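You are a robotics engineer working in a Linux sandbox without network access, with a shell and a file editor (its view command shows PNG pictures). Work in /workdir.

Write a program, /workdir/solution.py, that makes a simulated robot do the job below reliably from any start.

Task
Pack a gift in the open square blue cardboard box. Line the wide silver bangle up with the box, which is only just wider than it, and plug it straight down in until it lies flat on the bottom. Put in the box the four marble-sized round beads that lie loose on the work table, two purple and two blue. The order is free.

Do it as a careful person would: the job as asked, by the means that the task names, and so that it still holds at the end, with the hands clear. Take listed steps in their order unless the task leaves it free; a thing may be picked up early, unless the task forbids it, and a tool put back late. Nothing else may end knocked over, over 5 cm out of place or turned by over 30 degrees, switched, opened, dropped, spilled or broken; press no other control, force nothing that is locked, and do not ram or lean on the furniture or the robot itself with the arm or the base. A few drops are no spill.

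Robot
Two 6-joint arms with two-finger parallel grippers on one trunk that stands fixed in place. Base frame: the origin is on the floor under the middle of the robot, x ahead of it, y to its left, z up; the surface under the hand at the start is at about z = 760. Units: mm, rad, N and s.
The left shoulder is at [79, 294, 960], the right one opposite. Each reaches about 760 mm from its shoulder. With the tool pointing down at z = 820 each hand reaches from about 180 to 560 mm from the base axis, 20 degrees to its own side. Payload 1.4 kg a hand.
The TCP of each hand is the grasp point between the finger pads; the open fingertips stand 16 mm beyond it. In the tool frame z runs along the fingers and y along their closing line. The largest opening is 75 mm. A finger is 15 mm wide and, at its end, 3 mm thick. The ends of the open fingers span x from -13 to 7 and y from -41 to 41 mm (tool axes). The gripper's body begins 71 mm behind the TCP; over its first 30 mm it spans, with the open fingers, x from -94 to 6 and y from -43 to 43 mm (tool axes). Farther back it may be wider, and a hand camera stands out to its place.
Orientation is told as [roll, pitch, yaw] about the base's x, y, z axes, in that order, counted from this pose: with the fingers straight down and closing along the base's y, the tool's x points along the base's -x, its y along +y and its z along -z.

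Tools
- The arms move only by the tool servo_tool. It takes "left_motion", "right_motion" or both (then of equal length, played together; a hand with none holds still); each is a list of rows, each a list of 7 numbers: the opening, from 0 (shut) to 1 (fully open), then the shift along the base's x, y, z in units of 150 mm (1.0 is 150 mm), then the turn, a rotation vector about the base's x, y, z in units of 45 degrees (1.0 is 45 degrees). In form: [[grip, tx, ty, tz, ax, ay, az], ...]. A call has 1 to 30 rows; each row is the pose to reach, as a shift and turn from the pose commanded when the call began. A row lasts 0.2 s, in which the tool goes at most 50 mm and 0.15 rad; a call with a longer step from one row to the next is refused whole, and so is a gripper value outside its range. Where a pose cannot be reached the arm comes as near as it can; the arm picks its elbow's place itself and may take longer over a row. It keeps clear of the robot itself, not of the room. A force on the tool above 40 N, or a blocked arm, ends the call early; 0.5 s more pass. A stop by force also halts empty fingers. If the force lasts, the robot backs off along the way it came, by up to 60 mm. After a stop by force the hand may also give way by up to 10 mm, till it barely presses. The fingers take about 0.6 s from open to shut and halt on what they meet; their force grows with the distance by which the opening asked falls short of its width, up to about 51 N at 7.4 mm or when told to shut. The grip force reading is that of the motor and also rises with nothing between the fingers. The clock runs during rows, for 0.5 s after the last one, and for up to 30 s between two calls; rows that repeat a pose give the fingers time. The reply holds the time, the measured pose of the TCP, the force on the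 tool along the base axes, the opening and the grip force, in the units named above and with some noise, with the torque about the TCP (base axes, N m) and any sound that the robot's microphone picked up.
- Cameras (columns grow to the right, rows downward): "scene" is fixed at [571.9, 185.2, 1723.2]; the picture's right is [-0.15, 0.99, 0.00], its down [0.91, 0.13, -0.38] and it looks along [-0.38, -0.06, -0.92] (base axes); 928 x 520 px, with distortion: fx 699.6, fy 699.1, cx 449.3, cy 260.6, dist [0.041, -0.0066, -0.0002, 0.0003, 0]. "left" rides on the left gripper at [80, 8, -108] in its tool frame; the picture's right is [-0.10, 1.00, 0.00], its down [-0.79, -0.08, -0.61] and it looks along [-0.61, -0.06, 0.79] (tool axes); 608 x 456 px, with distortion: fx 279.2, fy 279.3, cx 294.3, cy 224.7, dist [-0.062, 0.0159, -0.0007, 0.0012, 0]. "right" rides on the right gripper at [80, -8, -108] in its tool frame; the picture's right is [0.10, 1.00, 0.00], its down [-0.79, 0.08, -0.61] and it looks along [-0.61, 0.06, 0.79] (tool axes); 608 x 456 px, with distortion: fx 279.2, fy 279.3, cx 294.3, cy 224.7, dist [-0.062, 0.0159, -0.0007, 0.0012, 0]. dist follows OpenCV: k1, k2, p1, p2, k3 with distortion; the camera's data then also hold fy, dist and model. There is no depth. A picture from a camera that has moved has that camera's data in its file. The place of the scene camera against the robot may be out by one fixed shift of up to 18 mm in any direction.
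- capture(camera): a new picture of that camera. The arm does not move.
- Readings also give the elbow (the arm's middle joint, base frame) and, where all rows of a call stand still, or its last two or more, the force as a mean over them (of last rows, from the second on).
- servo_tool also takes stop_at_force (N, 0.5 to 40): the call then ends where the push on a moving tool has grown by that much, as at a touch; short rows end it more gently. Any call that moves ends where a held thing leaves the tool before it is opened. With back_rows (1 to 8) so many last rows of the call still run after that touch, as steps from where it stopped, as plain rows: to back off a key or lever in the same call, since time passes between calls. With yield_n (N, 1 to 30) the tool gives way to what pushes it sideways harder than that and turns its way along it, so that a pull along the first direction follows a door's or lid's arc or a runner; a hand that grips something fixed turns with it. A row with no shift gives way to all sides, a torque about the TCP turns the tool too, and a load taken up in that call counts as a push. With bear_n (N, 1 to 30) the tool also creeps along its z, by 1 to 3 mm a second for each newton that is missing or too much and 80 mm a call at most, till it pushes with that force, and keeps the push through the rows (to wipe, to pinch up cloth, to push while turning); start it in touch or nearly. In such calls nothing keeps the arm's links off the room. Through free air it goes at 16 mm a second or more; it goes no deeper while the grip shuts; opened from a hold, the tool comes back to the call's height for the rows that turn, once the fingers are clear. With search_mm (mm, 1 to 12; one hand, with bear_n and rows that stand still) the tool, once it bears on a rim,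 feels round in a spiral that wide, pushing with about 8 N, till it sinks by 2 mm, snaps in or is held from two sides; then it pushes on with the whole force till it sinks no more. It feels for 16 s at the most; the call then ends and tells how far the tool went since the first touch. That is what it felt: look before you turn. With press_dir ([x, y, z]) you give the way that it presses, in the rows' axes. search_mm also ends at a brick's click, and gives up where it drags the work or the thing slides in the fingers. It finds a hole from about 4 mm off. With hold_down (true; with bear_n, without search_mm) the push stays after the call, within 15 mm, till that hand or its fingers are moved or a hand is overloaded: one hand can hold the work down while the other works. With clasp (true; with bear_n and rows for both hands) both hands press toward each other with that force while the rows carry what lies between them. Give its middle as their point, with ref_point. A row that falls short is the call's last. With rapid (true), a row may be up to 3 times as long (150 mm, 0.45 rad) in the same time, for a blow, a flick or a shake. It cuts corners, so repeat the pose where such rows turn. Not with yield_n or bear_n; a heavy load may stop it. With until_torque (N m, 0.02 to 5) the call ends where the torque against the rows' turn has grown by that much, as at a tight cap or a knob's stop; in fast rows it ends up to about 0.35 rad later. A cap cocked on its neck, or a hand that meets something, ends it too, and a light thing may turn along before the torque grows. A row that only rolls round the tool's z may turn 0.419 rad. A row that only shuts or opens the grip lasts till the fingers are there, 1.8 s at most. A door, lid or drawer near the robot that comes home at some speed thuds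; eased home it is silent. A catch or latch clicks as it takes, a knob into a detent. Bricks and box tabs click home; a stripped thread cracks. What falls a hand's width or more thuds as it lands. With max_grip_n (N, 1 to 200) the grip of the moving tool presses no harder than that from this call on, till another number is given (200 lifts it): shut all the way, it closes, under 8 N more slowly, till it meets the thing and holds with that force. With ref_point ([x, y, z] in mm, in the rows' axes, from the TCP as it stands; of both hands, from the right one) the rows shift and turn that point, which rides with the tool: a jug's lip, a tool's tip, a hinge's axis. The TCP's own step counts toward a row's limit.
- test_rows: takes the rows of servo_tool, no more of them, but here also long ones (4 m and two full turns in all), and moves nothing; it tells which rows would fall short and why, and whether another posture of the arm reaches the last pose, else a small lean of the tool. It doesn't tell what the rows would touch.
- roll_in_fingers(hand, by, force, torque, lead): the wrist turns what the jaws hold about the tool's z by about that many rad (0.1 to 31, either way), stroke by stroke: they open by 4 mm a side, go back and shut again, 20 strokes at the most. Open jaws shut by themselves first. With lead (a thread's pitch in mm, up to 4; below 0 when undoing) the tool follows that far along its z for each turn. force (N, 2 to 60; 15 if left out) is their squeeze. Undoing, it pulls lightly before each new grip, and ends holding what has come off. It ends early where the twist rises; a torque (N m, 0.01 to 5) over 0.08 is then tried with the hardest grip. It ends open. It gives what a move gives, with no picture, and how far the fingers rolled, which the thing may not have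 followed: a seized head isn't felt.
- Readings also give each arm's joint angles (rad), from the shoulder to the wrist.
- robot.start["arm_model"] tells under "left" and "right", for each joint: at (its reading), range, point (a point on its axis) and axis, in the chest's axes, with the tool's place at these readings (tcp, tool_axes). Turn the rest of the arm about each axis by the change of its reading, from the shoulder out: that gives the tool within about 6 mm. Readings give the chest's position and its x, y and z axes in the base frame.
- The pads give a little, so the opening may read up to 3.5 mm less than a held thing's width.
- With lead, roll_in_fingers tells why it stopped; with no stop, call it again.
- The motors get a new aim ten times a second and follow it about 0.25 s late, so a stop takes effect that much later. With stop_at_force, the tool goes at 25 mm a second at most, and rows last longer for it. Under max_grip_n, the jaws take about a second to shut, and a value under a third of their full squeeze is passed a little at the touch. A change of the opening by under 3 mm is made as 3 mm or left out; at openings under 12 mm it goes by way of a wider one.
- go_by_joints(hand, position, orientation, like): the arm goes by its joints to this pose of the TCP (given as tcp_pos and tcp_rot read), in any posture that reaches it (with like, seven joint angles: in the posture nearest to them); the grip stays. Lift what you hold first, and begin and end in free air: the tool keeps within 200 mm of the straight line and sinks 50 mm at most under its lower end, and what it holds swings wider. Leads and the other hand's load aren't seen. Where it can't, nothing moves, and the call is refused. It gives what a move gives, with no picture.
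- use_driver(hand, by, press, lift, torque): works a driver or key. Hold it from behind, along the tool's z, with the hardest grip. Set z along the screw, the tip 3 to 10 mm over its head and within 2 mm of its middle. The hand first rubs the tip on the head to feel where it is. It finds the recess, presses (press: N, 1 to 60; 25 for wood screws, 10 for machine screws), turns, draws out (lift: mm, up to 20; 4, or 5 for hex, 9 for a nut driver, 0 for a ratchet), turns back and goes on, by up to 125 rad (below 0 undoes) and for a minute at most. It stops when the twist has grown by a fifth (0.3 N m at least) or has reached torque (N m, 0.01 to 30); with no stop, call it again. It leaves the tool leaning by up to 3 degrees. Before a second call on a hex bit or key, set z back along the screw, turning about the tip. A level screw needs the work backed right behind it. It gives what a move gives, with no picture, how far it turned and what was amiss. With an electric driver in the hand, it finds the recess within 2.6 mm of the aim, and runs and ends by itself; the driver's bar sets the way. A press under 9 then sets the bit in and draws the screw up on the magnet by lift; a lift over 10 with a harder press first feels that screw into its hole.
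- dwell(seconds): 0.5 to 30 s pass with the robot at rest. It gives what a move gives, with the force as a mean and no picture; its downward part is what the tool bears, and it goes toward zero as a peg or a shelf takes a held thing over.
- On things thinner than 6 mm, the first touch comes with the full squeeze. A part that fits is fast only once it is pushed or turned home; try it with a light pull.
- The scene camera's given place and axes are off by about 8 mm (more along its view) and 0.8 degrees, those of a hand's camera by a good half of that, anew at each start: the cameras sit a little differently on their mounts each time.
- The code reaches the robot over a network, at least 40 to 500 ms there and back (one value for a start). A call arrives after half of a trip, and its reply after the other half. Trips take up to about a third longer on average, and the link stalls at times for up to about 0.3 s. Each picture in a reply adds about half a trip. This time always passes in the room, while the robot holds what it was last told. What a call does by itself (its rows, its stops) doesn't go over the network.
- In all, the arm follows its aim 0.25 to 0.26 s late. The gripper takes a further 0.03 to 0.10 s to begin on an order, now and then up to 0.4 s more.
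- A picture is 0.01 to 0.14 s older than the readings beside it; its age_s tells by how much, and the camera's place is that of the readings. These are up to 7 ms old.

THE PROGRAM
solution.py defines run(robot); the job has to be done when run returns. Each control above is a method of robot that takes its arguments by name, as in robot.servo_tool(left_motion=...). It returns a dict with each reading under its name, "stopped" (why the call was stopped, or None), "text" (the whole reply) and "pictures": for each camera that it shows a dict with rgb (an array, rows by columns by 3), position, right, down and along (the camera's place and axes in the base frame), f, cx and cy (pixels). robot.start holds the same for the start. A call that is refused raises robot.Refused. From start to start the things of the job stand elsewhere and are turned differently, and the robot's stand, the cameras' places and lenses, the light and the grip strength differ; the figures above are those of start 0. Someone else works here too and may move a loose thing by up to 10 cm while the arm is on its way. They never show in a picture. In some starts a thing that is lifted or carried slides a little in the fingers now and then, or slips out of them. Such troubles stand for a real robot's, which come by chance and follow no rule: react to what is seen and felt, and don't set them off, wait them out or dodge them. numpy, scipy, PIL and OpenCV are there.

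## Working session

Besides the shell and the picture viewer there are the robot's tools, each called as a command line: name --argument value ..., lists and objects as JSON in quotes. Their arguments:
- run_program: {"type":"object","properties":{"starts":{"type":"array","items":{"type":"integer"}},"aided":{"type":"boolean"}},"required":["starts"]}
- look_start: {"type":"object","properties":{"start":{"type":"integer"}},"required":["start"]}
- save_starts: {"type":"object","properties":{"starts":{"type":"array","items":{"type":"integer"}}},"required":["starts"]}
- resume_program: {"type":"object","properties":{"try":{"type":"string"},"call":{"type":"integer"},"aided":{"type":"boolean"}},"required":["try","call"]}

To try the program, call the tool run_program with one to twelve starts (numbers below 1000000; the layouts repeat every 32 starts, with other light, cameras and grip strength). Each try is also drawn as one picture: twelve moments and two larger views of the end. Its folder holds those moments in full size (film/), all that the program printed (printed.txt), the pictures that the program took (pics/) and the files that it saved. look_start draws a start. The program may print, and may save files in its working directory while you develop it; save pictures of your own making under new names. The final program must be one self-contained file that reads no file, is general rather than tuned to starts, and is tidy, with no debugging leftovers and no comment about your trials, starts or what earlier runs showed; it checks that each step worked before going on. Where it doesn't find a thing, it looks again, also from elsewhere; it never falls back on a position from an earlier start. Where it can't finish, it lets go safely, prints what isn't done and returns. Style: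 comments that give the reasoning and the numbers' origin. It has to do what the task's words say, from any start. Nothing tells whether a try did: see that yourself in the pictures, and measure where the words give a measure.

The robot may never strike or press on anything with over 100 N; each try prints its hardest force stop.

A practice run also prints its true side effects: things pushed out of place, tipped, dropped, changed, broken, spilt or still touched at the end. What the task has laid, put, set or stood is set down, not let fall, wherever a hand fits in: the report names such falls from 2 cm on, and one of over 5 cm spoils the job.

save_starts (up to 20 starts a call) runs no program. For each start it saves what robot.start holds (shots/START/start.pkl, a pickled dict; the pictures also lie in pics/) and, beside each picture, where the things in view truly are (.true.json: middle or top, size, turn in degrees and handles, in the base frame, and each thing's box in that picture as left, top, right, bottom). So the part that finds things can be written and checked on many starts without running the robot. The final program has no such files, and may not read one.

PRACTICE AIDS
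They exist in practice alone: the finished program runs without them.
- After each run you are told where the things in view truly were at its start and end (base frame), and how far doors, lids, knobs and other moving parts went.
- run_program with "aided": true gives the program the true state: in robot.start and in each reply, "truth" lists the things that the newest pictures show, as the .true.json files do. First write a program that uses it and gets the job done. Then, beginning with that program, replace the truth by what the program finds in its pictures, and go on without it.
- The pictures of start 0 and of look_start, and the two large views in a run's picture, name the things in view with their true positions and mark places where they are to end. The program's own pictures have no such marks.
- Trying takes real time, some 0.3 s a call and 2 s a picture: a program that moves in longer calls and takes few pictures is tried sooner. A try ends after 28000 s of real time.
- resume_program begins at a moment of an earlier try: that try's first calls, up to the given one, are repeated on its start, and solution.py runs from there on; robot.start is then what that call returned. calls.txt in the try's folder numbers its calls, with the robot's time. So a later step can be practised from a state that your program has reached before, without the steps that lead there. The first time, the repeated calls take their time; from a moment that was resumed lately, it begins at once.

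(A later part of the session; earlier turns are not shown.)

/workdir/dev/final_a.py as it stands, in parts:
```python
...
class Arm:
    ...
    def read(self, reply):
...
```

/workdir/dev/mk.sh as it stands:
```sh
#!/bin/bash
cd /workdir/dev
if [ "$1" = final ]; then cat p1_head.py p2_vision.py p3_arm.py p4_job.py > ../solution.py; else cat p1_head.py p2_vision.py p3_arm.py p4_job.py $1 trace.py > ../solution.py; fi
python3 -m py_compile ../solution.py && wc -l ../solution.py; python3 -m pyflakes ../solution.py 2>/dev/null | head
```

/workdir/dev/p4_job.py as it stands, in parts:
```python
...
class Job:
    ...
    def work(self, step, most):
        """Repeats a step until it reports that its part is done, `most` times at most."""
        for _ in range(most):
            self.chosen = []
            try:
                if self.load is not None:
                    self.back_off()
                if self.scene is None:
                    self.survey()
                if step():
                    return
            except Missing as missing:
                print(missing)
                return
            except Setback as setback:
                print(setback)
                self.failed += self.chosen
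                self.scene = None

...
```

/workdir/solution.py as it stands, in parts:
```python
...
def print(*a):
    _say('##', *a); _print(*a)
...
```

```bash
cd /workdir/dev; tail -n +291 p2_vision.py
```

```text
    for strength in (1.0, 0.7):
        mask = (is_teal(view.tint, strength) & (view.covered == 0)).astype(np.uint8)
        mask = cv2.morphologyEx(mask, cv2.MORPH_OPEN, np.ones((3, 3)))
        mask = cv2.morphologyEx(mask, cv2.MORPH_CLOSE, np.ones((21, 21)))
        yield from sorted(blobs(mask, 200), key=lambda blob: -blob[1])[:3]


def find_box(view, tilt_spread, height_spread, least_seen):
    """The box anywhere in the picture, or None."""
    for centre, area, pixels in teal_patches(view):
        middle = view.on_level(centre, BOX_HEIGHT / 2)
        if middle is None or not in_work_area(middle) or area < 0.2 * (2 * BOX_HALF * view.scale(middle)) ** 2:
            continue
        place = middle - UP * BOX_HEIGHT / 2
        # Start from the turn whose outline reaches as far as the patch does in all directions.
        ways = np.array([np.cos(np.arange(24) * 15 * DEG), np.sin(np.arange(24) * 15 * DEG)])
        extent = (pixels @ ways).max(0)
        turns = [turn(UP * yaw) for yaw in np.arange(0, 90, 5) * DEG]
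        turns.sort(key=lambda axes: np.abs((view.pixel(BOX_CORNERS @ axes.T + place) @ ways).max(0) - extent).sum())
        for axes in turns[:6:5]:
            box = fit_box(view, place, axes, tilt_spread, height_spread, least_seen, 12.0)
            if box:
                return box
    return None


def fit_bead(view, centre, distance, has_colour):
    """Fits a ball's outline, which is a cone of rays.  Returns its axis, the distance that the
    cone's width gives, and the share of the outline that was seen."""
    def bead_edge(view, inside, outside):
        return has_colour(chroma(inside) - view.table_tint) & ~has_colour(chroma(outside) - view.table_tint)

    axis, sine = view.rays(centre)[0], BEAD_RADIUS / distance
    angles = np.arange(48) * np.pi / 24
    for reach in (max(2, round(0.4 * sine * view.focal[0])), 2, 1):
        across = unit(np.cross(axis, view.axes[:, 1]))
        cone = axis * np.sqrt(1 - sine ** 2) + sine * (np.outer(np.cos(angles), across)
                                                       + np.outer(np.sin(angles), np.cross(axis, across)))
        pixels = view.pixel(view.place + cone)
        found, good = trace_outline(view, pixels, unit(pixels - pixels.mean(0)), reach, bead_edge)
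        if good.sum() < 14:
            return None
        rays, weight = view.rays(found), good.astype(float)
        for _ in range(6):
            # On the cone, ray . axis / cos(half angle) = 1: linear in the scaled axis.
            scaled = np.linalg.lstsq(rays * weight[:, None], weight, rcond=None)[0]
            axis, half = unit(scaled), np.arccos(np.clip(1 / np.linalg.norm(scaled), 0.9, 1))
            miss = (np.arccos(np.clip(rays @ axis, -1, 1)) - half) * view.focal[0]
            weight = good / np.sqrt(1 + (miss / 0.3) ** 4)
        sine = max(np.sin(half), 1e-3)
    return axis, BEAD_RADIUS / sine, np.mean(good & (np.abs(miss) < 0.6))


def find_beads(view, least_seen=0.6, has_colour=is_bead_coloured):
    """The middles of all blue or purple balls of the beads' size that lie on the table."""
    mask = cv2.morphologyEx(has_colour(view.tint).astype(np.uint8), cv2.MORPH_CLOSE, np.ones((3, 3)))
    beads = []
    for centre, area, pixels in blobs(mask, 20):
        place = view.on_level(centre, BEAD_RADIUS)
        if place is None or not in_work_area(place):
            continue
        radius = BEAD_RADIUS * view.scale(place)
        count = area / (np.pi * radius ** 2)
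        if not 0.3 < count < 5:
            continue
        # Beads that touch make one patch: try its parts too.
        starts = [centre]
        for parts in range(2, min(BEAD_COUNT, int(count + 1.7)) + 1):
            starts += list(split(pixels, parts))
        for start in starts:
            fit = fit_bead(view, start, np.linalg.norm(place - view.place), has_colour)
            if fit is None or fit[2] < least_seen or fit[0][2] > -0.1:
                continue
            axis, distance, _ = fit
            on_table = (view.table + BEAD_RADIUS - view.place[2]) / axis[2]
            bead = view.place + axis * on_table
            # The other beads on the bench are half this size.
            if 0.75 < distance / on_table < 1.3 and all(gap(bead, other) > BEAD_RADIUS for other in beads):
                beads.append(bead)
    return beads


def split(pixels, parts):
    """Middles of `parts` compact pieces of a patch (k-means from far-apart seeds)."""
    seeds = [pixels[np.argmax(np.linalg.norm(pixels - pixels.mean(0), axis=1))]]
    while len(seeds) < parts:
        seeds.append(pixels[np.argmax(np.min([np.linalg.norm(pixels - s, axis=1) for s in seeds], 0))])
    seeds = np.array(seeds, float)
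    for _ in range(6):
        owner = np.argmin(np.linalg.norm(pixels[:, None] - seeds, axis=2), 1)
        seeds = np.array([pixels[owner == k].mean(0) if (owner == k).any() else seeds[k] for k in range(parts)])
    return seeds


def find_packed(view, box):
    """The middles of the beads inside the bangle, two of each colour at most.

    They merge with one another and with their images in its wall, so outlines fail here.  In a
    map of their level, this takes the place where a ball covers most of one colour, then the next."""
    grid = np.stack(np.mgrid[-40:41, -40:41], -1)
    places = box.place + np.dstack([grid, np.full(grid.shape[:2], BOX_FLOOR + BEAD_RADIUS)])
    pixels, ray = view.pixel(places), unit(places[40, 40] - view.place)
    tint = view.sample(pixels, view.tint)
    coloured = is_bead_coloured(tint) & view.shows(pixels)
    inside = np.linalg.norm(grid, axis=2) < BANGLE_INNER - BEAD_RADIUS + 2

    def ball(offsets, radius):
        return np.sum(offsets ** 2, -1) - (offsets @ ray[:2]) ** 2 < radius ** 2

    kernel, beads = ball(grid[25:56, 25:56], BEAD_RADIUS), []
    for left in (coloured & is_purple(tint), coloured & ~is_purple(tint)):
        for _ in range(BEAD_COUNT // 2):
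            share = cv2.filter2D(left.astype(float), -1, kernel / kernel.sum()) * inside
            best = np.unravel_index(np.argmax(share), share.shape)
            # The wall hides up to two thirds of a bead; a mirror image fills a fifth of one.
            if share[best] > 0.3:
                beads.append(places[best])
                left &= ~ball(grid - grid[best], BEAD_RADIUS + 2)
    return beads


# The bangle: the middle of its top rim, its axis, and the share of the rim that was seen.
Ring = namedtuple("Ring", "place axis seen")


def circle(place, axis, radius, count=120):
    angles = np.arange(count) * 2 * np.pi / count
    first = unit(np.cross(axis, [0.0, 1.0, 0.0]))
    return place + radius * (np.outer(np.cos(angles), first) + np.outer(np.sin(angles), np.cross(axis, first)))


def rim_candidates(view):
    """The bangle's sides mirror the table and hardly show, but its top mirrors the room as a
    thin light or dark line.  In a map of the level of that top, this looks for circles along
    which such a line runs.  Each line counts the same however strong it is, so that clutter
    with a few hard edges loses against a faint whole circle."""
    grid = np.stack(np.mgrid[WORK_X[0] - 40:WORK_X[1] + 40, WORK_Y[0] - 40:WORK_Y[1] + 40], -1)
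    pixels = view.pixel(np.dstack([grid, np.full(grid.shape[:2], view.table + BANGLE_HEIGHT)]))
    grey = np.log(view.image.mean(2) + 12)
    level = cv2.remap(grey, pixels.astype(np.float32), None, cv2.INTER_LINEAR, borderMode=cv2.BORDER_REPLICATE)
    level = cv2.GaussianBlur(level, (0, 0), 1.3)
    xx, yy, xy = (cv2.Sobel(level, -1, dx, dy, ksize=3) / 4 for dx, dy in ((0, 2), (2, 0), (1, 1)))
    # The line's direction as a doubled angle, the same for light and dark lines.
    plain = cv2.erode(is_plain(view.tint).astype(np.uint8), np.ones((5, 5)))
    usable = view.shows(pixels) * cv2.remap(plain, pixels.astype(np.float32), None, cv2.INTER_NEAREST)
    gain = np.sign(xx + yy) * usable / (np.hypot(xx - yy, 2 * xy) + 0.008)
    cosine, sine = ((xx - yy) * gain).astype(np.float32), (2 * xy * gain).astype(np.float32)
    kx, ky = np.mgrid[-42:43, -42:43]
    doubled = 2 * np.arctan2(ky, kx)
    score = np.zeros(level.shape, np.float32)
    for radius in BANGLE_RIM + np.array([-2.0, 0.0, 2.0]):    # the camera's height is uncertain
        band = np.exp(-0.5 * ((np.hypot(kx, ky) - radius) / 1.3) ** 2)
        band /= band.sum()
        score = np.maximum(score, cv2.filter2D(cosine, -1, band * np.cos(doubled), borderType=cv2.BORDER_CONSTANT)
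                           + cv2.filter2D(sine, -1, band * np.sin(doubled), borderType=cv2.BORDER_CONSTANT))
    for _ in range(3):
        i, j = np.unravel_index(np.argmax(score), score.shape)
        yield np.r_[grid[i, j], view.table + BANGLE_HEIGHT], float(score[i, j])
        score[max(0, i - 25):i + 25, max(0, j - 25):j + 25] = 0


def fit_rim(view, place, axis, tilt_spread, place_spread, on_blue):
    """Fits a circle to the line along the bangle's top, starting up to 4 mm off.  The spreads
    tell how far the start is to be trusted (for its place: along x, y and z).  Against the blue
    box that line is always the lighter, above all in red, and the dark lines are gaps."""
    grey = np.log((view.image[..., 0] if on_blue else view.image.mean(2)) + 12)
    start_place, start_axis = place, axis
    scale = view.scale(place)
    width = max(1.0, 1.0 * scale)                         # half the line's width, in pixels
    for reach in (4.0 * scale, 2.0 * scale, 1.5 * scale, 1.5 * scale):
        pixels = view.pixel(circle(place, axis, BANGLE_RIM))
        along = unit(np.roll(pixels, 1, 0) - np.roll(pixels, -1, 0))
        normals = along[:, ::-1] * [1, -1]
        offsets = np.arange(-reach - 4 * width, reach + 4 * width, 0.25)
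        profile = view.sample(pixels[:, None] + normals[:, None] * offsets[:, None], grey)
        # How far a place stands out from both its sides: a line does, a mere edge does not.
        shift = int(round(2 * width / 0.25))
        smooth = gaussian_filter1d(profile, 1.0 * width, axis=1)
        rise, fall = smooth - np.roll(smooth, shift, 1), smooth - np.roll(smooth, -shift, 1)
        line = np.maximum(np.minimum(rise, fall), 0.0 if on_blue else np.maximum(-np.maximum(rise, fall), 0.0))
        line = gaussian_filter1d(line ** 2, 2.5 * width, axis=1) * (np.abs(offsets) <= reach)
        good = (line.max(1) > 0.03 ** 2) & view.shows(pixels)
        found = pixels + normals * offsets[np.argmax(line, 1)][:, None]
        if good.sum() < 25:
            return None
        noise = max(0.5, reach / 5)

        def miss_of(x):
            ring = (circle(place, axis, BANGLE_RIM) - place) @ turn([x[3], x[4], 0]).T + place + x[:3]
            return np.sum((view.pixel(ring) - found) * normals, 1)

        def misfit(x):
            return np.r_[robust(miss_of(x)[good] / noise) / 2.5, (place + x[:3] - start_place) / place_spread,
                         (turn([x[3], x[4], 0]) @ axis - start_axis) / tilt_spread]

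        x = least_squares(misfit, np.zeros(5), x_scale=[1, 1, 1, 0.02, 0.02], method="lm").x
        close = good & (np.abs(miss_of(x)) < max(0.8, 0.6 * scale))
        seen = np.mean(close * np.minimum(np.sqrt(line.max(1)) / 0.4, 1.0))      # faint stretches count less
        place, axis = place + x[:3], turn([x[3], x[4], 0]) @ axis
    return Ring(place, axis, seen)


def best_rim(view, starts, tilt_spread, place_spread, on_blue=False):
    """The best fit from several starts, each a place and an axis."""
    rings = [fit_rim(view, *start, tilt_spread, np.array(place_spread), on_blue) for start in starts]
    return max((ring for ring in rings if ring), key=lambda ring: ring.seen, default=None)


def find_bangle(view, least_score, near, within):
    """The bangle where it lies flat on the table, at most `within` mm from `near`, or None.
    The shadow along its foot is a circle too, and seems nearer: so fits also start beyond."""
    for place, score in rim_candidates(view):
        if score > least_score and in_work_area(place) and gap(place, near) < within:
            away = unit((place - view.place) * [1, 1, 0])
            return best_rim(view, [(place + away * step, UP) for step in (0, 6, 12, 18)], 1.5 * DEG, (20.0, 20.0, 12.0))
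    return None


def resting_places(box, axis):
    """Where the middle of the bangle's top can be when it has this axis and the box holds it: at
    any depth in the mouth, flat on the walls, or leaning on them from the table or the floor."""
    edge = circle(np.zeros(3), axis, BANGLE_RIM, 36)
    shifts = np.mgrid[-72:73:3, -72:73:3].reshape(2, -1).T
    outward = np.abs((shifts[:, None] + edge[:, :2]) @ box.axes[:2, :2]).max(-1)
    heights = BOX_HEIGHT - np.where(np.abs(outward - BOX_HALF + 1) < 3, edge[:, 2], np.inf).min(1)
    lowest = heights + edge[:, 2].min()
    on_walls = np.c_[shifts, heights][(lowest > -4) & ((lowest < BOX_FLOOR + 5) | (axis[2] == 1))]
    in_mouth = np.mgrid[-9:10:3, -9:10:3, BOX_FLOOR - edge[:, 2].min():BOX_HEIGHT:4].reshape(3, -1).T
    return box.place + np.vstack([on_walls, in_mouth]) + axis * BANGLE_HEIGHT


def find_bangle_at_box(view, box):
    """The bangle where it is in the box, on it or against it, leaning by up to 30 degrees; or None.

    Against the box its top is a thin light line, against the table hardly more than an edge.  All
    poses in which it could rest are tried on a map of both, and the best ones are fitted."""
    scale = view.focal[0] / np.linalg.norm(box.place + UP * BOX_HEIGHT - view.place)
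    red = np.log(cv2.GaussianBlur(view.image[..., 0], (0, 0), 0.7) + 12)
    lines = cv2.morphologyEx(red, cv2.MORPH_TOPHAT, np.ones((1 + 2 * round(1.5 * scale),) * 2))
    edges = cv2.morphologyEx(red, cv2.MORPH_GRADIENT, np.ones((3, 3)))
    edges *= cv2.erode(is_plain(view.tint).astype(np.uint8), np.ones((5, 5)))
    marks = cv2.GaussianBlur(np.minimum(np.maximum(lines, edges) / 0.4, 1.0) * (view.covered == 0), (0, 0), 1.3 * scale)
    poses = []
    for lean, count in ((0.0, 1), (10 * DEG, 6), (20 * DEG, 12), (30 * DEG, 18)):
        for heading in np.arange(count) * 2 * np.pi / count:
            axis = turn(UP * heading) @ turn([0.0, lean, 0.0]) @ UP
            tops = resting_places(box, axis)
            pixels = view.pixel(tops[:, None] + circle(np.zeros(3), axis, BANGLE_RIM, 36))
            shown = view.shows(pixels)
            score = (view.sample(pixels, marks) * shown).sum(1) / np.maximum(shown.sum(1), 24)
            # Any straight edge would pass for a rim that is seen edge-on.
            score *= unit(view.place - tops) @ axis > 0.2
            poses.append((score.max(), (tops[np.argmax(score)], axis)))
    poses.sort(key=lambda pose: -pose[0])
    # The box's own edges score about 0.2.  Where too little of a line is seen, a fit would stray.
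    if poses[0][0] < 0.24:
        return None
    ring = best_rim(view, [pose for _, pose in poses[:6]], 10 * DEG, (10.0, 10.0, 10.0), on_blue=True)
    return ring if ring and ring.seen > 0.35 else Ring(*poses[0][1], 0.0)
```

```bash
cd /workdir/dev; python3 - <<'E'
s=open('p4_job.py').read()
s=s.replace("""            except Setback as setback:
                print(setback)
                self.failed += self.chosen
""","""            except (Setback, ValueError, cv2.error) as setback:      # the last two: a fit has broken down
                print(setback)
                self.failed += self.chosen
""")
open('p4_job.py','w').write(s)
E
./mk.sh final; cd ..; awk 'length>120' solution.py; grep -nEi "open\(|pickle|truth|debug|trial|start [0-9]|earlier run|TODO" solution.py; cp solution.py dev/final_a.py
```

```text
1622 ../solution.py
```

run_program --starts '[16,17,18,19,20,21,22,23]'

```text
start 16: the program ran to its end; ended at 285 s after 176 calls; force stops 0; side effects: none; picture: runs/046_start16/film.png
truly, at the start (base frame, mm): silver bangle middle [325.0, 233.0, 769.0], turned 80.0 degrees; gift box middle [410.0, -44.0, 773.0], turned 173.0 degrees; large amethyst bead middle [259.0, -268.0, 768.0], turned -118.0 degrees; large amethyst bead middle [440.0, 263.0, 768.0], turned 14.0 degrees; large lapis bead middle [306.0, -323.0, 768.0], turned 163.0 degrees; large lapis bead middle [278.0, 63.0, 768.0], turned 94.0 degrees; chain-nose pliers middle [580.0, 147.0, 764.0], turned -90.0 degrees; peacock pendant middle [588.0, 47.0, 766.0], turned -90.0 degrees; chain-nose pliers handle middle [616.0, 155.0, 764.0], turned to -0.0 degrees (shut 17.0, open 0.0); stone bead link middle [609.0, 63.0, 764.0], turned 90.0 degrees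; round pendant blank middle [566.0, -32.0, 761.0], turned -90.0 degrees; stone bead link middle [609.0, 32.0, 764.0], turned -90.0 degrees; wire-wrapped silk bead middle [633.0, 84.0, 765.0], turned -128.0 degrees; wire-wrapped silk bead middle [626.0, 6.0, 765.0], turned -91.0 degrees; flat-nose pliers middle [607.0, 373.0, 764.0], turned -18.0 degrees; round-nose pliers handle middle [589.0, -215.0, 764.0], turned to -0.0 degrees (shut 17.0, open 0.0)
truly, at the end (base frame, mm): silver bangle middle [403.0, -47.0, 773.0], turned 52.0 degrees; gift box middle [403.0, -47.0, 773.0], turned 174.0 degrees; large amethyst bead middle [392.0, -52.0, 772.0], turned -138.0 degrees; large amethyst bead middle [413.0, -58.0, 772.0], turned 94.0 degrees; large lapis bead middle [405.0, -37.0, 772.0], turned -158.0 degrees; large lapis bead middle [420.0, -31.0, 772.0], turned -176.0 degrees; leather polishing block middle [570.0, -480.0, 772.0], turned -20.0 degrees; turquoise bead middle [575.0, 455.0, 764.0], turned -43.0 degrees; steel bench block middle [590.0, 570.0, 769.0], turned -84.0 degrees; flat-nose pliers middle [607.0, 373.0, 764.0], turned -18.0 degrees; howlite bead middle [560.0, -305.0, 764.0], turned 4.0 degrees; flat-nose pliers handle middle [610.0, 408.0, 764.0], turned to -0.0 degrees (shut 17.0, open 0.0); measuring jug middle [620.0, -680.0, 832.0], turned 155.0 degrees; finger ring middle [660.0, -555.0, 762.0], turned -90.0 degrees
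truly, parts that move: chain-nose pliers handle turns from 17 (shut) to 0 (open) degrees: -0 at the start, -0 to -0 on the way, -0 at the end; round-nose pliers handle turns from 17 (shut) to 0 (open) degrees: -0 at the start, -0 to -0 on the way, -0 at the end; flat-nose pliers handle turns from 17 (shut) to 0 (open) degrees: -0 at the start, -0 to -0 on the way, -0 at the end

start 17: the program ran to its end; ended at 205 s after 153 calls; force stops 0; side effects: none; picture: runs/046_start17/film.png
truly, at the start (base frame, mm): silver bangle middle [429.0, 166.0, 769.0], turned -131.0 degrees; gift box middle [450.0, 19.0, 773.0], turned -80.0 degrees; large amethyst bead middle [388.0, -120.0, 768.0], turned 81.0 degrees; large amethyst bead middle [349.0, 396.0, 768.0], turned -9.0 degrees; large lapis bead middle [292.0, -205.0, 768.0], turned -37.0 degrees; large lapis bead middle [291.0, -23.0, 768.0], turned -167.0 degrees; chain-nose pliers middle [580.0, 147.0, 764.0], turned -90.0 degrees; round pendant blank middle [566.0, -32.0, 761.0], turned -90.0 degrees; chain-nose pliers handle middle [616.0, 155.0, 764.0], turned to -0.0 degrees (shut 17.0, open 0.0); round-nose pliers handle middle [589.0, -215.0, 764.0], turned to -0.0 degrees (shut 17.0, open 0.0); peacock pendant middle [588.0, 47.0, 766.0], turned -90.0 degrees; flat-nose pliers middle [607.0, 373.0, 764.0], turned -18.0 degrees; stone bead link middle [609.0, 63.0, 764.0], turned 90.0 degrees; howlite bead middle [560.0, -305.0, 764.0], turned 4.0 degrees; round-nose pliers middle [613.0, -242.0, 764.0], turned 28.0 degrees; wire-wrapped silk bead middle [633.0, 84.0, 765.0], turned -128.0 degrees
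truly, at the end (base frame, mm): silver bangle middle [436.0, 5.0, 773.0], turned -145.0 degrees; gift box middle [436.0, 5.0, 773.0], turned -79.0 degrees; large amethyst bead middle [442.0, 14.0, 772.0], turned 69.0 degrees; large amethyst bead middle [425.0, 24.0, 772.0], turned 1.0 degrees; large lapis bead middle [429.0, -1.0, 772.0], turned -44.0 degrees; large lapis bead middle [457.0, -7.0, 772.0], turned 85.0 degrees; leather polishing block middle [570.0, -480.0, 772.0], turned -20.0 degrees; turquoise bead middle [575.0, 455.0, 764.0], turned -43.0 degrees; copper disc middle [565.0, 635.0, 761.0], turned -90.0 degrees; steel bench block middle [590.0, 570.0, 769.0], turned -84.0 degrees; flat-nose pliers middle [607.0, 373.0, 764.0], turned -18.0 degrees; flat-nose pliers handle middle [610.0, 408.0, 764.0], turned to -0.0 degrees (shut 17.0, open 0.0); howlite bead middle [560.0, -305.0, 764.0], turned 4.0 degrees; copper disc middle [605.0, 650.0, 761.0], turned -90.0 degrees; measuring jug middle [620.0, -680.0, 832.0], turned 155.0 degrees; copper disc middle [632.0, 623.0, 761.0], turned -90.0 degrees
truly, parts that move: chain-nose pliers handle turns from 17 (shut) to 0 (open) degrees: -0 at the start, -0 to -0 on the way, -0 at the end; round-nose pliers handle turns from 17 (shut) to 0 (open) degrees: -0 at the start, -0 to -0 on the way, -0 at the end; flat-nose pliers handle turns from 17 (shut) to 0 (open) degrees: -0 at the start, -0 to -0 on the way, -0 at the end

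start 18: the program ran to its end; ended at 259 s after 173 calls; force stops 0; side effects: none; picture: runs/046_start18/film.png
truly, at the start (base frame, mm): silver bangle middle [473.0, 293.0, 769.0], turned -75.0 degrees; gift box middle [479.0, -122.0, 773.0], turned -168.0 degrees; large amethyst bead middle [335.0, -276.0, 768.0], turned 101.0 degrees; large amethyst bead middle [413.0, 171.0, 768.0], turned 12.0 degrees; large lapis bead middle [339.0, -210.0, 768.0], turned 149.0 degrees; large lapis bead middle [460.0, -213.0, 768.0], turned 3.0 degrees; round pendant blank middle [616.0, -82.0, 761.0], turned -90.0 degrees; round-nose pliers handle middle [639.0, -265.0, 764.0], turned to -0.0 degrees (shut 17.0, open 0.0); steel bench block middle [640.0, 520.0, 769.0], turned -84.0 degrees; howlite bead middle [610.0, -355.0, 764.0], turned 4.0 degrees; flat-nose pliers middle [657.0, 323.0, 764.0], turned -18.0 degrees; round-nose pliers middle [663.0, -292.0, 764.0], turned 28.0 degrees; flat-nose pliers handle middle [660.0, 358.0, 764.0], turned to -0.0 degrees (shut 17.0, open 0.0); peacock pendant middle [638.0, -2.0, 766.0], turned -90.0 degrees; stone bead link middle [659.0, -18.0, 764.0], turned -90.0 degrees
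truly, at the end (base frame, mm): silver bangle middle [393.0, -151.0, 773.0], turned -149.0 degrees; gift box middle [393.0, -151.0, 773.0], turned -165.0 degrees; large amethyst bead middle [404.0, -172.0, 772.0], turned 179.0 degrees; large amethyst bead middle [394.0, -159.0, 772.0], turned -19.0 degrees; large lapis bead middle [416.0, -148.0, 772.0], turned 22.0 degrees; large lapis bead middle [389.0, -143.0, 772.0], turned -35.0 degrees; leather polishing block middle [620.0, -530.0, 772.0], turned -20.0 degrees; howlite bead middle [610.0, -355.0, 764.0], turned 4.0 degrees
truly, parts that move: round-nose pliers handle turns from 17 (shut) to 0 (open) degrees: -0 at the start, -0 to -0 on the way, -0 at the end; flat-nose pliers handle turns from 17 (shut) to 0 (open) degrees: -0 at the start, -0 to -0 on the way, -0 at the end; chain-nose pliers handle turns from 17 (shut) to 0 (open) degrees: -0 at the start, -0 to -0 on the way, -0 at the end

start 19: the program ran to its end; ended at 351 s after 237 calls; force stops 0; side effects: none; picture: runs/046_start19/film.png
truly, at the start (base frame, mm): silver bangle middle [380.0, 227.0, 769.0], turned -127.0 degrees; gift box middle [516.0, -76.0, 773.0], turned 16.0 degrees; large amethyst bead middle [327.0, -141.0, 768.0], turned 98.0 degrees; large amethyst bead middle [337.0, 396.0, 768.0], turned -111.0 degrees; large lapis bead middle [456.0, -225.0, 768.0], turned 132.0 degrees; large lapis bead middle [379.0, -64.0, 768.0], turned 52.0 degrees; round pendant blank middle [616.0, -82.0, 761.0], turned -90.0 degrees; round-nose pliers handle middle [639.0, -265.0, 764.0], turned to -0.0 degrees (shut 17.0, open 0.0); peacock pendant middle [638.0, -3.0, 766.0], turned -90.0 degrees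; copper disc middle [615.0, 585.0, 761.0], turned -90.0 degrees; howlite bead middle [610.0, -355.0, 764.0], turned 4.0 degrees; steel bench block middle [640.0, 520.0, 769.0], turned -84.0 degrees; round-nose pliers middle [663.0, -292.0, 764.0], turned 28.0 degrees; stone bead link middle [659.0, -18.0, 764.0], turned -90.0 degrees; wire-wrapped silk bead middle [676.0, -44.0, 765.0], turned -91.0 degrees; stone bead link middle [659.0, 13.0, 764.0], turned 90.0 degrees
truly, at the end (base frame, mm): silver bangle middle [444.0, -151.0, 773.0], turned 175.0 degrees; gift box middle [444.0, -151.0, 773.0], turned 17.0 degrees; large amethyst bead middle [434.0, -172.0, 772.0], turned 162.0 degrees; large amethyst bead middle [452.0, -152.0, 772.0], turned 141.0 degrees; large lapis bead middle [468.0, -153.0, 772.0], turned 27.0 degrees; large lapis bead middle [438.0, -141.0, 772.0], turned -14.0 degrees; leather polishing block middle [620.0, -530.0, 772.0], turned -20.0 degrees; howlite bead middle [610.0, -355.0, 764.0], turned 4.0 degrees
truly, parts that move: round-nose pliers handle turns from 17 (shut) to 0 (open) degrees: -0 at the start, -0 to -0 on the way, -0 at the end; chain-nose pliers handle turns from 17 (shut) to 0 (open) degrees: -0 at the start, -0 to -0 on the way, -0 at the end; flat-nose pliers handle turns from 17 (shut) to 0 (open) degrees: -0 at the start, -0 to -0 on the way, -0 at the end
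the box isn't seen on the table under the bangle

start 20: the program ran to its end; ended at 238 s after 164 calls; force stops 0; side effects: none; picture: runs/046_start20/film.png
truly, at the start (base frame, mm): silver bangle middle [499.0, 131.0, 769.0], turned -151.0 degrees; gift box middle [475.0, -15.0, 773.0], turned -23.0 degrees; large amethyst bead middle [364.0, -335.0, 768.0], turned -106.0 degrees; large amethyst bead middle [445.0, 303.0, 768.0], turned -91.0 degrees; large lapis bead middle [595.0, -296.0, 768.0], turned 35.0 degrees; large lapis bead middle [402.0, -287.0, 768.0], turned 109.0 degrees; turquoise bead middle [675.0, 355.0, 764.0], turned -43.0 degrees; round pendant blank middle [666.0, -132.0, 761.0], turned -90.0 degrees
truly, at the end (base frame, mm): silver bangle middle [459.0, -13.0, 773.0], turned -167.0 degrees; gift box middle [459.0, -13.0, 773.0], turned -22.0 degrees; large amethyst bead middle [446.0, -34.0, 772.0], turned -66.0 degrees; large amethyst bead middle [458.0, 4.0, 772.0], turned 17.0 degrees; large lapis bead middle [450.0, -17.0, 772.0], turned 94.0 degrees; large lapis bead middle [474.0, -19.0, 772.0], turned -116.0 degrees
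truly, parts that move: chain-nose pliers handle turns from 17 (shut) to 0 (open) degrees: -0 at the start, -0 to -0 on the way, -0 at the end; flat-nose pliers handle turns from 17 (shut) to 0 (open) degrees: -0 at the start, -0 to -0 on the way, -0 at the end; round-nose pliers handle turns from 17 (shut) to 0 (open) degrees: -0 at the start, -0 to -0 on the way, -0 at the end; kitchen scale tare button slides from 0 (shut) to 2 (open) mm: -0 at the start, -0 to -0 on the way, -0 at the end

start 21: the program ran to its end; ended at 259 s after 177 calls; force stops 0; side effects: none; picture: runs/046_start21/film.png
truly, at the start (base frame, mm): silver bangle middle [327.0, 174.0, 769.0], turned -47.0 degrees; gift box middle [480.0, 47.0, 773.0], turned 158.0 degrees; large amethyst bead middle [338.0, -91.0, 768.0], turned 51.0 degrees; large amethyst bead middle [351.0, 342.0, 768.0], turned 18.0 degrees; large lapis bead middle [386.0, -370.0, 768.0], turned 82.0 degrees; large lapis bead middle [423.0, -213.0, 768.0], turned -18.0 degrees; chain-nose pliers middle [580.0, 97.0, 764.0], turned -90.0 degrees; peacock pendant middle [588.0, -2.0, 766.0], turned -90.0 degrees; chain-nose pliers handle middle [616.0, 105.0, 764.0], turned to -0.0 degrees (shut 17.0, open 0.0); stone bead link middle [609.0, 13.0, 764.0], turned 90.0 degrees; round pendant blank middle [566.0, -82.0, 761.0], turned -90.0 degrees; stone bead link middle [609.0, -18.0, 764.0], turned -90.0 degrees; wire-wrapped silk bead middle [633.0, 34.0, 765.0], turned -128.0 degrees; stone bead link middle [653.0, 50.0, 764.0], turned 45.0 degrees; wire-wrapped silk bead middle [626.0, -43.0, 765.0], turned -91.0 degrees; round-nose pliers handle middle [589.0, -265.0, 764.0], turned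 to -0.0 degrees (shut 17.0, open 0.0)
truly, at the end (base frame, mm): silver bangle middle [469.0, 42.0, 773.0], turned -53.0 degrees; gift box middle [469.0, 42.0, 773.0], turned 158.0 degrees; large amethyst bead middle [493.0, 47.0, 772.0], turned 164.0 degrees; large amethyst bead middle [466.0, 64.0, 772.0], turned -32.0 degrees; large lapis bead middle [479.0, 55.0, 772.0], turned -170.0 degrees; large lapis bead middle [467.0, 34.0, 772.0], turned 31.0 degrees; leather polishing block middle [570.0, -530.0, 772.0], turned -20.0 degrees; howlite bead middle [560.0, -355.0, 764.0], turned 4.0 degrees; flat-nose pliers middle [607.0, 323.0, 764.0], turned -18.0 degrees; flat-nose pliers handle middle [610.0, 358.0, 764.0], turned to -0.0 degrees (shut 17.0, open 0.0); round-nose pliers middle [613.0, -292.0, 764.0], turned 28.0 degrees; measuring jug middle [620.0, -730.0, 832.0], turned 155.0 degrees
truly, parts that move: chain-nose pliers handle turns from 17 (shut) to 0 (open) degrees: -0 at the start, -0 to -0 on the way, -0 at the end; round-nose pliers handle turns from 17 (shut) to 0 (open) degrees: -0 at the start, -0 to -0 on the way, -0 at the end; flat-nose pliers handle turns from 17 (shut) to 0 (open) degrees: -0 at the start, -0 to -0 on the way, -0 at the end; kitchen scale tare button slides from 0 (shut) to 2 (open) mm: -0 at the start, -0 to -0 on the way, -0 at the end; jump ring end turns from 0 (shut) to 35 (open) degrees: -0 at the start, -0 to -0 on the way, -0 at the end; jump ring end turns from 0 (shut) to 35 (open) degrees: -0 at the start, -0 to -0 on the way, -0 at the end; jump ring end turns from 0 (shut) to 35 (open) degrees: 0 at the start, 0 to 0 on the way, -0 at the end; oval jump ring end turns from 0 (shut) to 35 (open) degrees: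 -0 at the start, -0 to -0 on the way, -0 at the end

start 22: the program ran to its end; ended at 333 s after 187 calls; force stops 0; side effects: gift box was pushed out of place; picture: runs/046_start22/film.png
truly, at the start (base frame, mm): silver bangle middle [335.0, 168.0, 769.0], turned -97.0 degrees; gift box middle [362.0, -47.0, 773.0], turned -53.0 degrees; large amethyst bead middle [463.0, -214.0, 768.0], turned 2.0 degrees; large amethyst bead middle [461.0, 306.0, 768.0], turned -135.0 degrees; large lapis bead middle [411.0, -294.0, 768.0], turned 63.0 degrees; large lapis bead middle [395.0, -146.0, 768.0], turned -31.0 degrees; round-nose pliers handle middle [589.0, -265.0, 764.0], turned to -0.0 degrees (shut 17.0, open 0.0); round pendant blank middle [566.0, -82.0, 761.0], turned -90.0 degrees; round-nose pliers middle [613.0, -292.0, 764.0], turned 28.0 degrees; chain-nose pliers middle [580.0, 97.0, 764.0], turned -90.0 degrees; peacock pendant middle [588.0, -2.0, 766.0], turned -90.0 degrees; chain-nose pliers handle middle [616.0, 105.0, 764.0], turned to -0.0 degrees (shut 17.0, open 0.0); stone bead link middle [639.0, -68.0, 764.0], turned 174.0 degrees; wire-wrapped silk bead middle [633.0, 34.0, 765.0], turned -128.0 degrees; flat-nose pliers middle [607.0, 323.0, 764.0], turned -18.0 degrees; wire-wrapped silk bead middle [663.0, -79.0, 765.0], turned -39.0 degrees
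truly, at the end (base frame, mm): silver bangle middle [458.0, -124.0, 773.0], turned -123.0 degrees; gift box middle [458.0, -124.0, 773.0], turned -55.0 degrees; large amethyst bead middle [452.0, -114.0, 772.0], turned -35.0 degrees; large amethyst bead middle [467.0, -131.0, 772.0], turned 173.0 degrees; large lapis bead middle [481.0, -118.0, 772.0], turned 81.0 degrees; large lapis bead middle [451.0, -140.0, 772.0], turned -37.0 degrees; copper disc middle [565.0, 585.0, 761.0], turned -90.0 degrees; steel bench block middle [590.0, 520.0, 769.0], turned -84.0 degrees; turquoise bead middle [575.0, 405.0, 764.0], turned -43.0 degrees; howlite bead middle [560.0, -355.0, 764.0], turned 4.0 degrees; copper disc middle [605.0, 600.0, 761.0], turned -90.0 degrees; flat-nose pliers middle [607.0, 323.0, 764.0], turned -18.0 degrees; flat-nose pliers handle middle [610.0, 358.0, 764.0], turned to -0.0 degrees (shut 17.0, open 0.0); round-nose pliers middle [613.0, -292.0, 764.0], turned 28.0 degrees; measuring jug middle [620.0, -730.0, 832.0], turned 155.0 degrees
truly, parts that move: round-nose pliers handle turns from 17 (shut) to 0 (open) degrees: -0 at the start, -0 to -0 on the way, -0 at the end; chain-nose pliers handle turns from 17 (shut) to 0 (open) degrees: -0 at the start, -0 to -0 on the way, -0 at the end; flat-nose pliers handle turns from 17 (shut) to 0 (open) degrees: -0 at the start, -0 to -0 on the way, -0 at the end
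the left arm was stopped: out of reach
a bead isn't where it was seen

start 23: the program ran to its end; ended at 262 s after 150 calls; force stops 0; side effects: none; picture: runs/046_start23/film.png
truly, at the start (base frame, mm): silver bangle middle [429.0, 220.0, 769.0], turned 85.0 degrees; gift box middle [442.0, 29.0, 773.0], turned -166.0 degrees; large amethyst bead middle [512.0, -266.0, 768.0], turned -77.0 degrees; large amethyst bead middle [494.0, 166.0, 768.0], turned 19.0 degrees; large lapis bead middle [374.0, -372.0, 768.0], turned 178.0 degrees; large lapis bead middle [344.0, -146.0, 768.0], turned 40.0 degrees; round pendant blank middle [616.0, -132.0, 761.0], turned -90.0 degrees; chain-nose pliers middle [630.0, 47.0, 764.0], turned -90.0 degrees; peacock pendant middle [638.0, -53.0, 766.0], turned -90.0 degrees; stone bead link middle [659.0, -68.0, 764.0], turned -90.0 degrees; round-nose pliers handle middle [639.0, -315.0, 764.0], turned to -0.0 degrees (shut 17.0, open 0.0); stone bead link middle [659.0, -37.0, 764.0], turned 90.0 degrees; wire-wrapped silk bead middle [676.0, -94.0, 765.0], turned -91.0 degrees
truly, at the end (base frame, mm): silver bangle middle [444.0, 40.0, 773.0], turned 62.0 degrees; gift box middle [444.0, 40.0, 773.0], turned -167.0 degrees; large amethyst bead middle [433.0, 34.0, 772.0], turned -65.0 degrees; large amethyst bead middle [432.0, 57.0, 772.0], turned 2.0 degrees; large lapis bead middle [458.0, 49.0, 772.0], turned 178.0 degrees; large lapis bead middle [453.0, 33.0, 772.0], turned 54.0 degrees; leather polishing block middle [620.0, -580.0, 772.0], turned -20.0 degrees; howlite bead middle [610.0, -405.0, 764.0], turned 4.0 degrees
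truly, parts that move: round-nose pliers handle turns from 17 (shut) to 0 (open) degrees: -0 at the start, -0 to -0 on the way, -0 at the end; chain-nose pliers handle turns from 17 (shut) to 0 (open) degrees: -0 at the start, -0 to -0 on the way, -0 at the end; flat-nose pliers handle turns from 17 (shut) to 0 (open) degrees: -0 at the start, -0 to -0 on the way, -0 at the end; kitchen scale tare button slides from 0 (shut) to 2 (open) mm: -0 at the start, -0 to -0 on the way, -0 at the end
```

View /workdir/runs/046_start22/film.png

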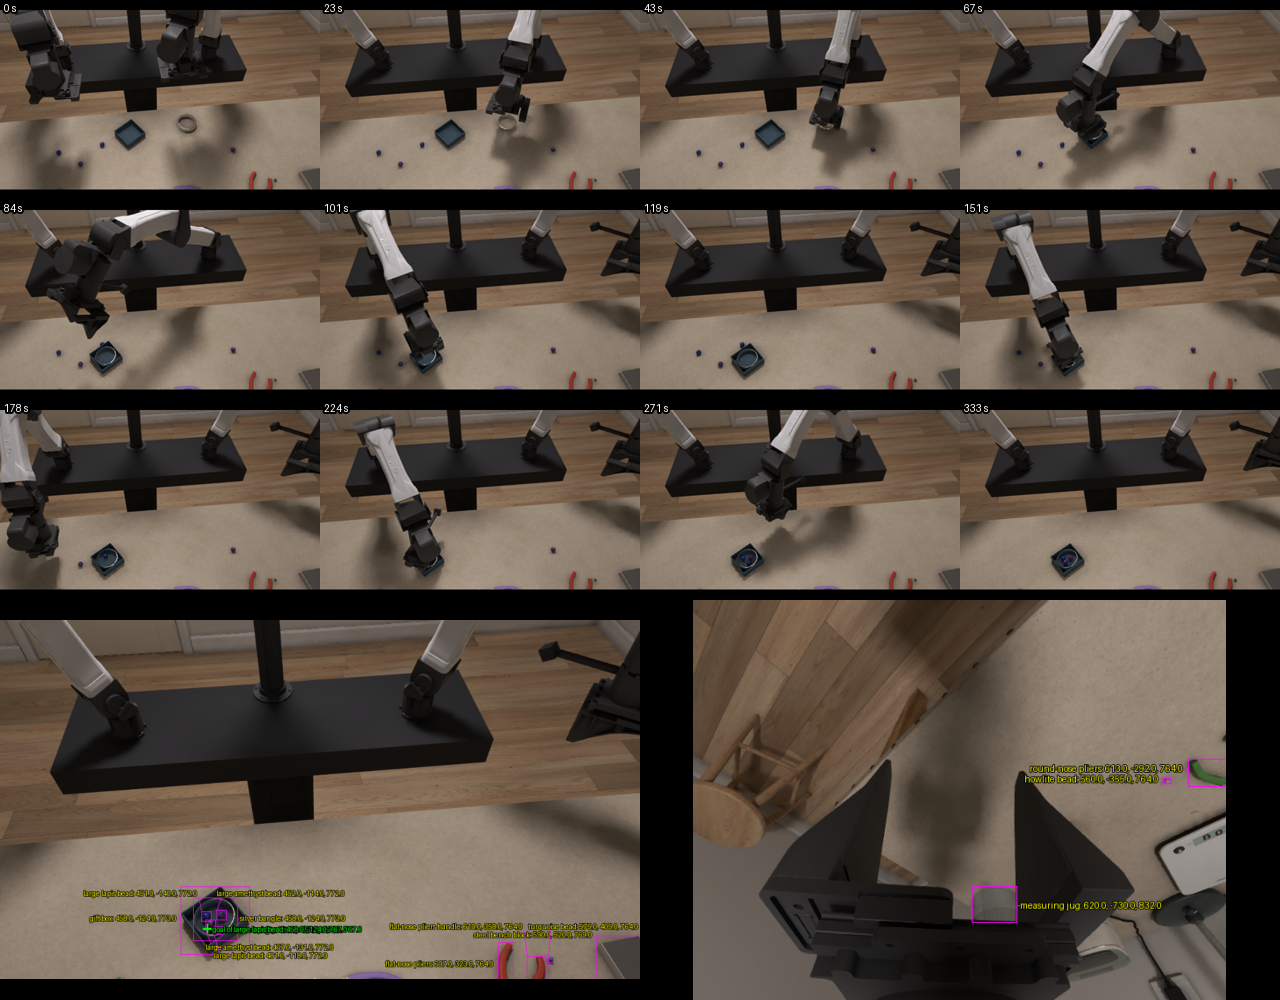

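```bash
cd /workdir/runs/046_start22; cat printed.txt; ls pics | grep png | tr '\n' ' '; awk '{printf "%s:%s:%s ", $1,$2,substr($4,1,4)}' calls.txt
```

```text
the left arm was stopped: out of reach
a bead isn't where it was seen
000_left.png 000_right.png 000_scene.png 004_scene.png 010_left.png 012_left.png 016_left.png 018_left.png 024_left.png 027_left.png 030_left.png 034_left.png 036_left.png 038_left.png 041_left.png 043_left.png 046_left.png 061_scene.png 063_right.png 066_right.png 070_right.png 072_right.png 077_right.png 081_scene.png 085_right.png 088_right.png 091_right.png 095_right.png 100_right.png 102_right.png 112_right.png 115_right.png 118_right.png 122_right.png 127_right.png 129_right.png 137_right.png 141_right.png 143_right.png 148_right.png 153_right.png 155_right.png 164_right.png 168_left.png 171_left.png 174_left.png 179_left.png 191_scene.png 194_right.png 198_right.png 200_right.png 205_right.png 209_right.png 211_right.png 220_right.png 1:4.8:serv 2:8.5:serv 3:8.9:capt 4:10.3:test 5:10.7:test 6:11.2:test 7:16.7:serv 8:17.2:capt 9:19.1:serv 10:19.5:capt 11:20.3:test 12:23.1:serv 13:23.5:capt 14:26.8:serv 15:27.3:capt 16:29.5:serv 17:31.0:serv 18:32.6:serv 19:33.7:serv 20:34.1:capt 21:36.1:serv 22:36.5:capt 23:42.9:serv 24:43.3:capt 25:45.8:serv 26:49.3:serv 27:49.8:capt 28:51.4:serv 29:51.8:capt 30:53.5:serv 31:53.9:capt 32:55.7:serv 33:56.1:capt 34:58.0:serv 35:58.4:capt 36:60.8:serv 37:61.2:capt 38:66.9:serv 39:72.6:serv 40:75.4:serv 41:78.4:serv 42:80.0:serv 43:81.3:serv 44:82.8:serv 45:84.5:serv 46:90.2:serv 47:90.7:capt 48:95.4:serv 49:95.8:capt 50:97.6:serv 51:98.0:capt 52:101.1:serv 53:103.2:serv 54:103.6:capt 55:105.9:serv 56:106.3:capt 57:108.2:serv 58:110.3:serv 59:111.4:serv 60:111.9:capt 61:114.1:serv 62:118.9:serv 63:119.3:capt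 64:122.1:serv 65:126.1:serv 66:126.5:capt 67:128.8:serv 68:130.4:serv 69:130.8:capt 70:133.1:serv 71:133.5:capt 72:135.3:serv 73:137.3:serv 74:138.4:serv 75:138.8:capt 76:141.4:serv 77:143.4:serv 78:145.6:serv 79:146.0:capt 80:147.8:serv 81:148.3:capt 82:150.9:serv 83:152.4:serv 84:153.6:serv 85:155.7:serv 86:157.7:serv 87:159.2:serv 88:160.5:serv 89:160.9:capt 90:162.7:serv 91:165.2:serv 92:165.6:capt 93:167.9:serv 94:168.3:capt 95:170.1:serv 96:171.7:serv 97:172.8:serv 98:173.2:capt 99:175.8:serv 100:177.7:serv 101:180.9:serv 102:181.4:capt 103:183.2:serv 104:183.7:capt 105:186.3:serv 106:187.5:serv 107:189.6:serv 108:191.5:serv 109:193.1:serv 110:194.4:serv 111:194.8:capt 112:196.7:serv 113:198.7:serv 114:199.1:capt 115:201.4:serv 116:201.8:capt 117:203.7:serv 118:205.6:serv 119:207.1:serv 120:208.3:serv 121:208.7:capt 122:211.3:serv 123:213.3:serv 124:216.7:serv 125:217.2:capt 126:219.0:serv 127:219.4:capt 128:222.1:serv 129:223.6:serv 130:224.8:serv 131:227.5:serv 132:229.4:serv 133:231.0:serv 134:233.9:serv 135:234.4:capt 136:239.2:serv 137:244.9:serv 138:245.3:capt 139:247.0:serv 140:250.7:serv 141:251.1:capt 142:253.3:serv 143:253.8:capt 144:255.6:serv 145:257.5:serv 146:259.0:serv 147:260.2:serv 148:260.6:capt 149:263.4:serv 150:265.3:serv 151:265.8:test 152:270.6:serv 153:272.5:serv 154:274.4:serv 155:275.6:serv 156:277.5:serv 157:279.4:serv 158:284.8:serv 159:285.2:capt 160:286.1:test 161:290.1:serv 162:290.5:capt 163:291.4:test 164:292.7:serv 165:295.0:serv 166:295.5:capt 167:297.7:serv 168:298.1:capt 169:299.9:serv 170:301.9:serv 171:303.0:serv 172:303.4:capt 173:306.2:serv 174:308.1:serv 175:311.5:serv 176:312.0:capt 177:313.9:serv 178:314.6:capt 179:317.2:serv 180:319.1:serv 181:320.2:serv 182:322.2:serv 183:324.1:serv 184:325.7:serv 185:328.0:serv 186:328.4:capt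 187:332.7:serv 
```

```bash
cd /workdir; dev/mk.sh; python3 - <<'E'
import cv2,glob,numpy as np
d='/workdir/runs/046_start22/'
F=sorted(glob.glob(d+'film/*.png'))
a=[cv2.resize(cv2.imread(f),(800,450)) for f in F[3:5]]
b=[cv2.resize(cv2.imread(d+'pics/%s_left.png'%n),(533,400)) for n in ('041','043','046')]
b=np.hstack(b); b=cv2.resize(b,(1600,400))
cv2.imwrite('dev/v.png',np.vstack([np.hstack(a),b]))
E
```

```text
1710 ../solution.py
```

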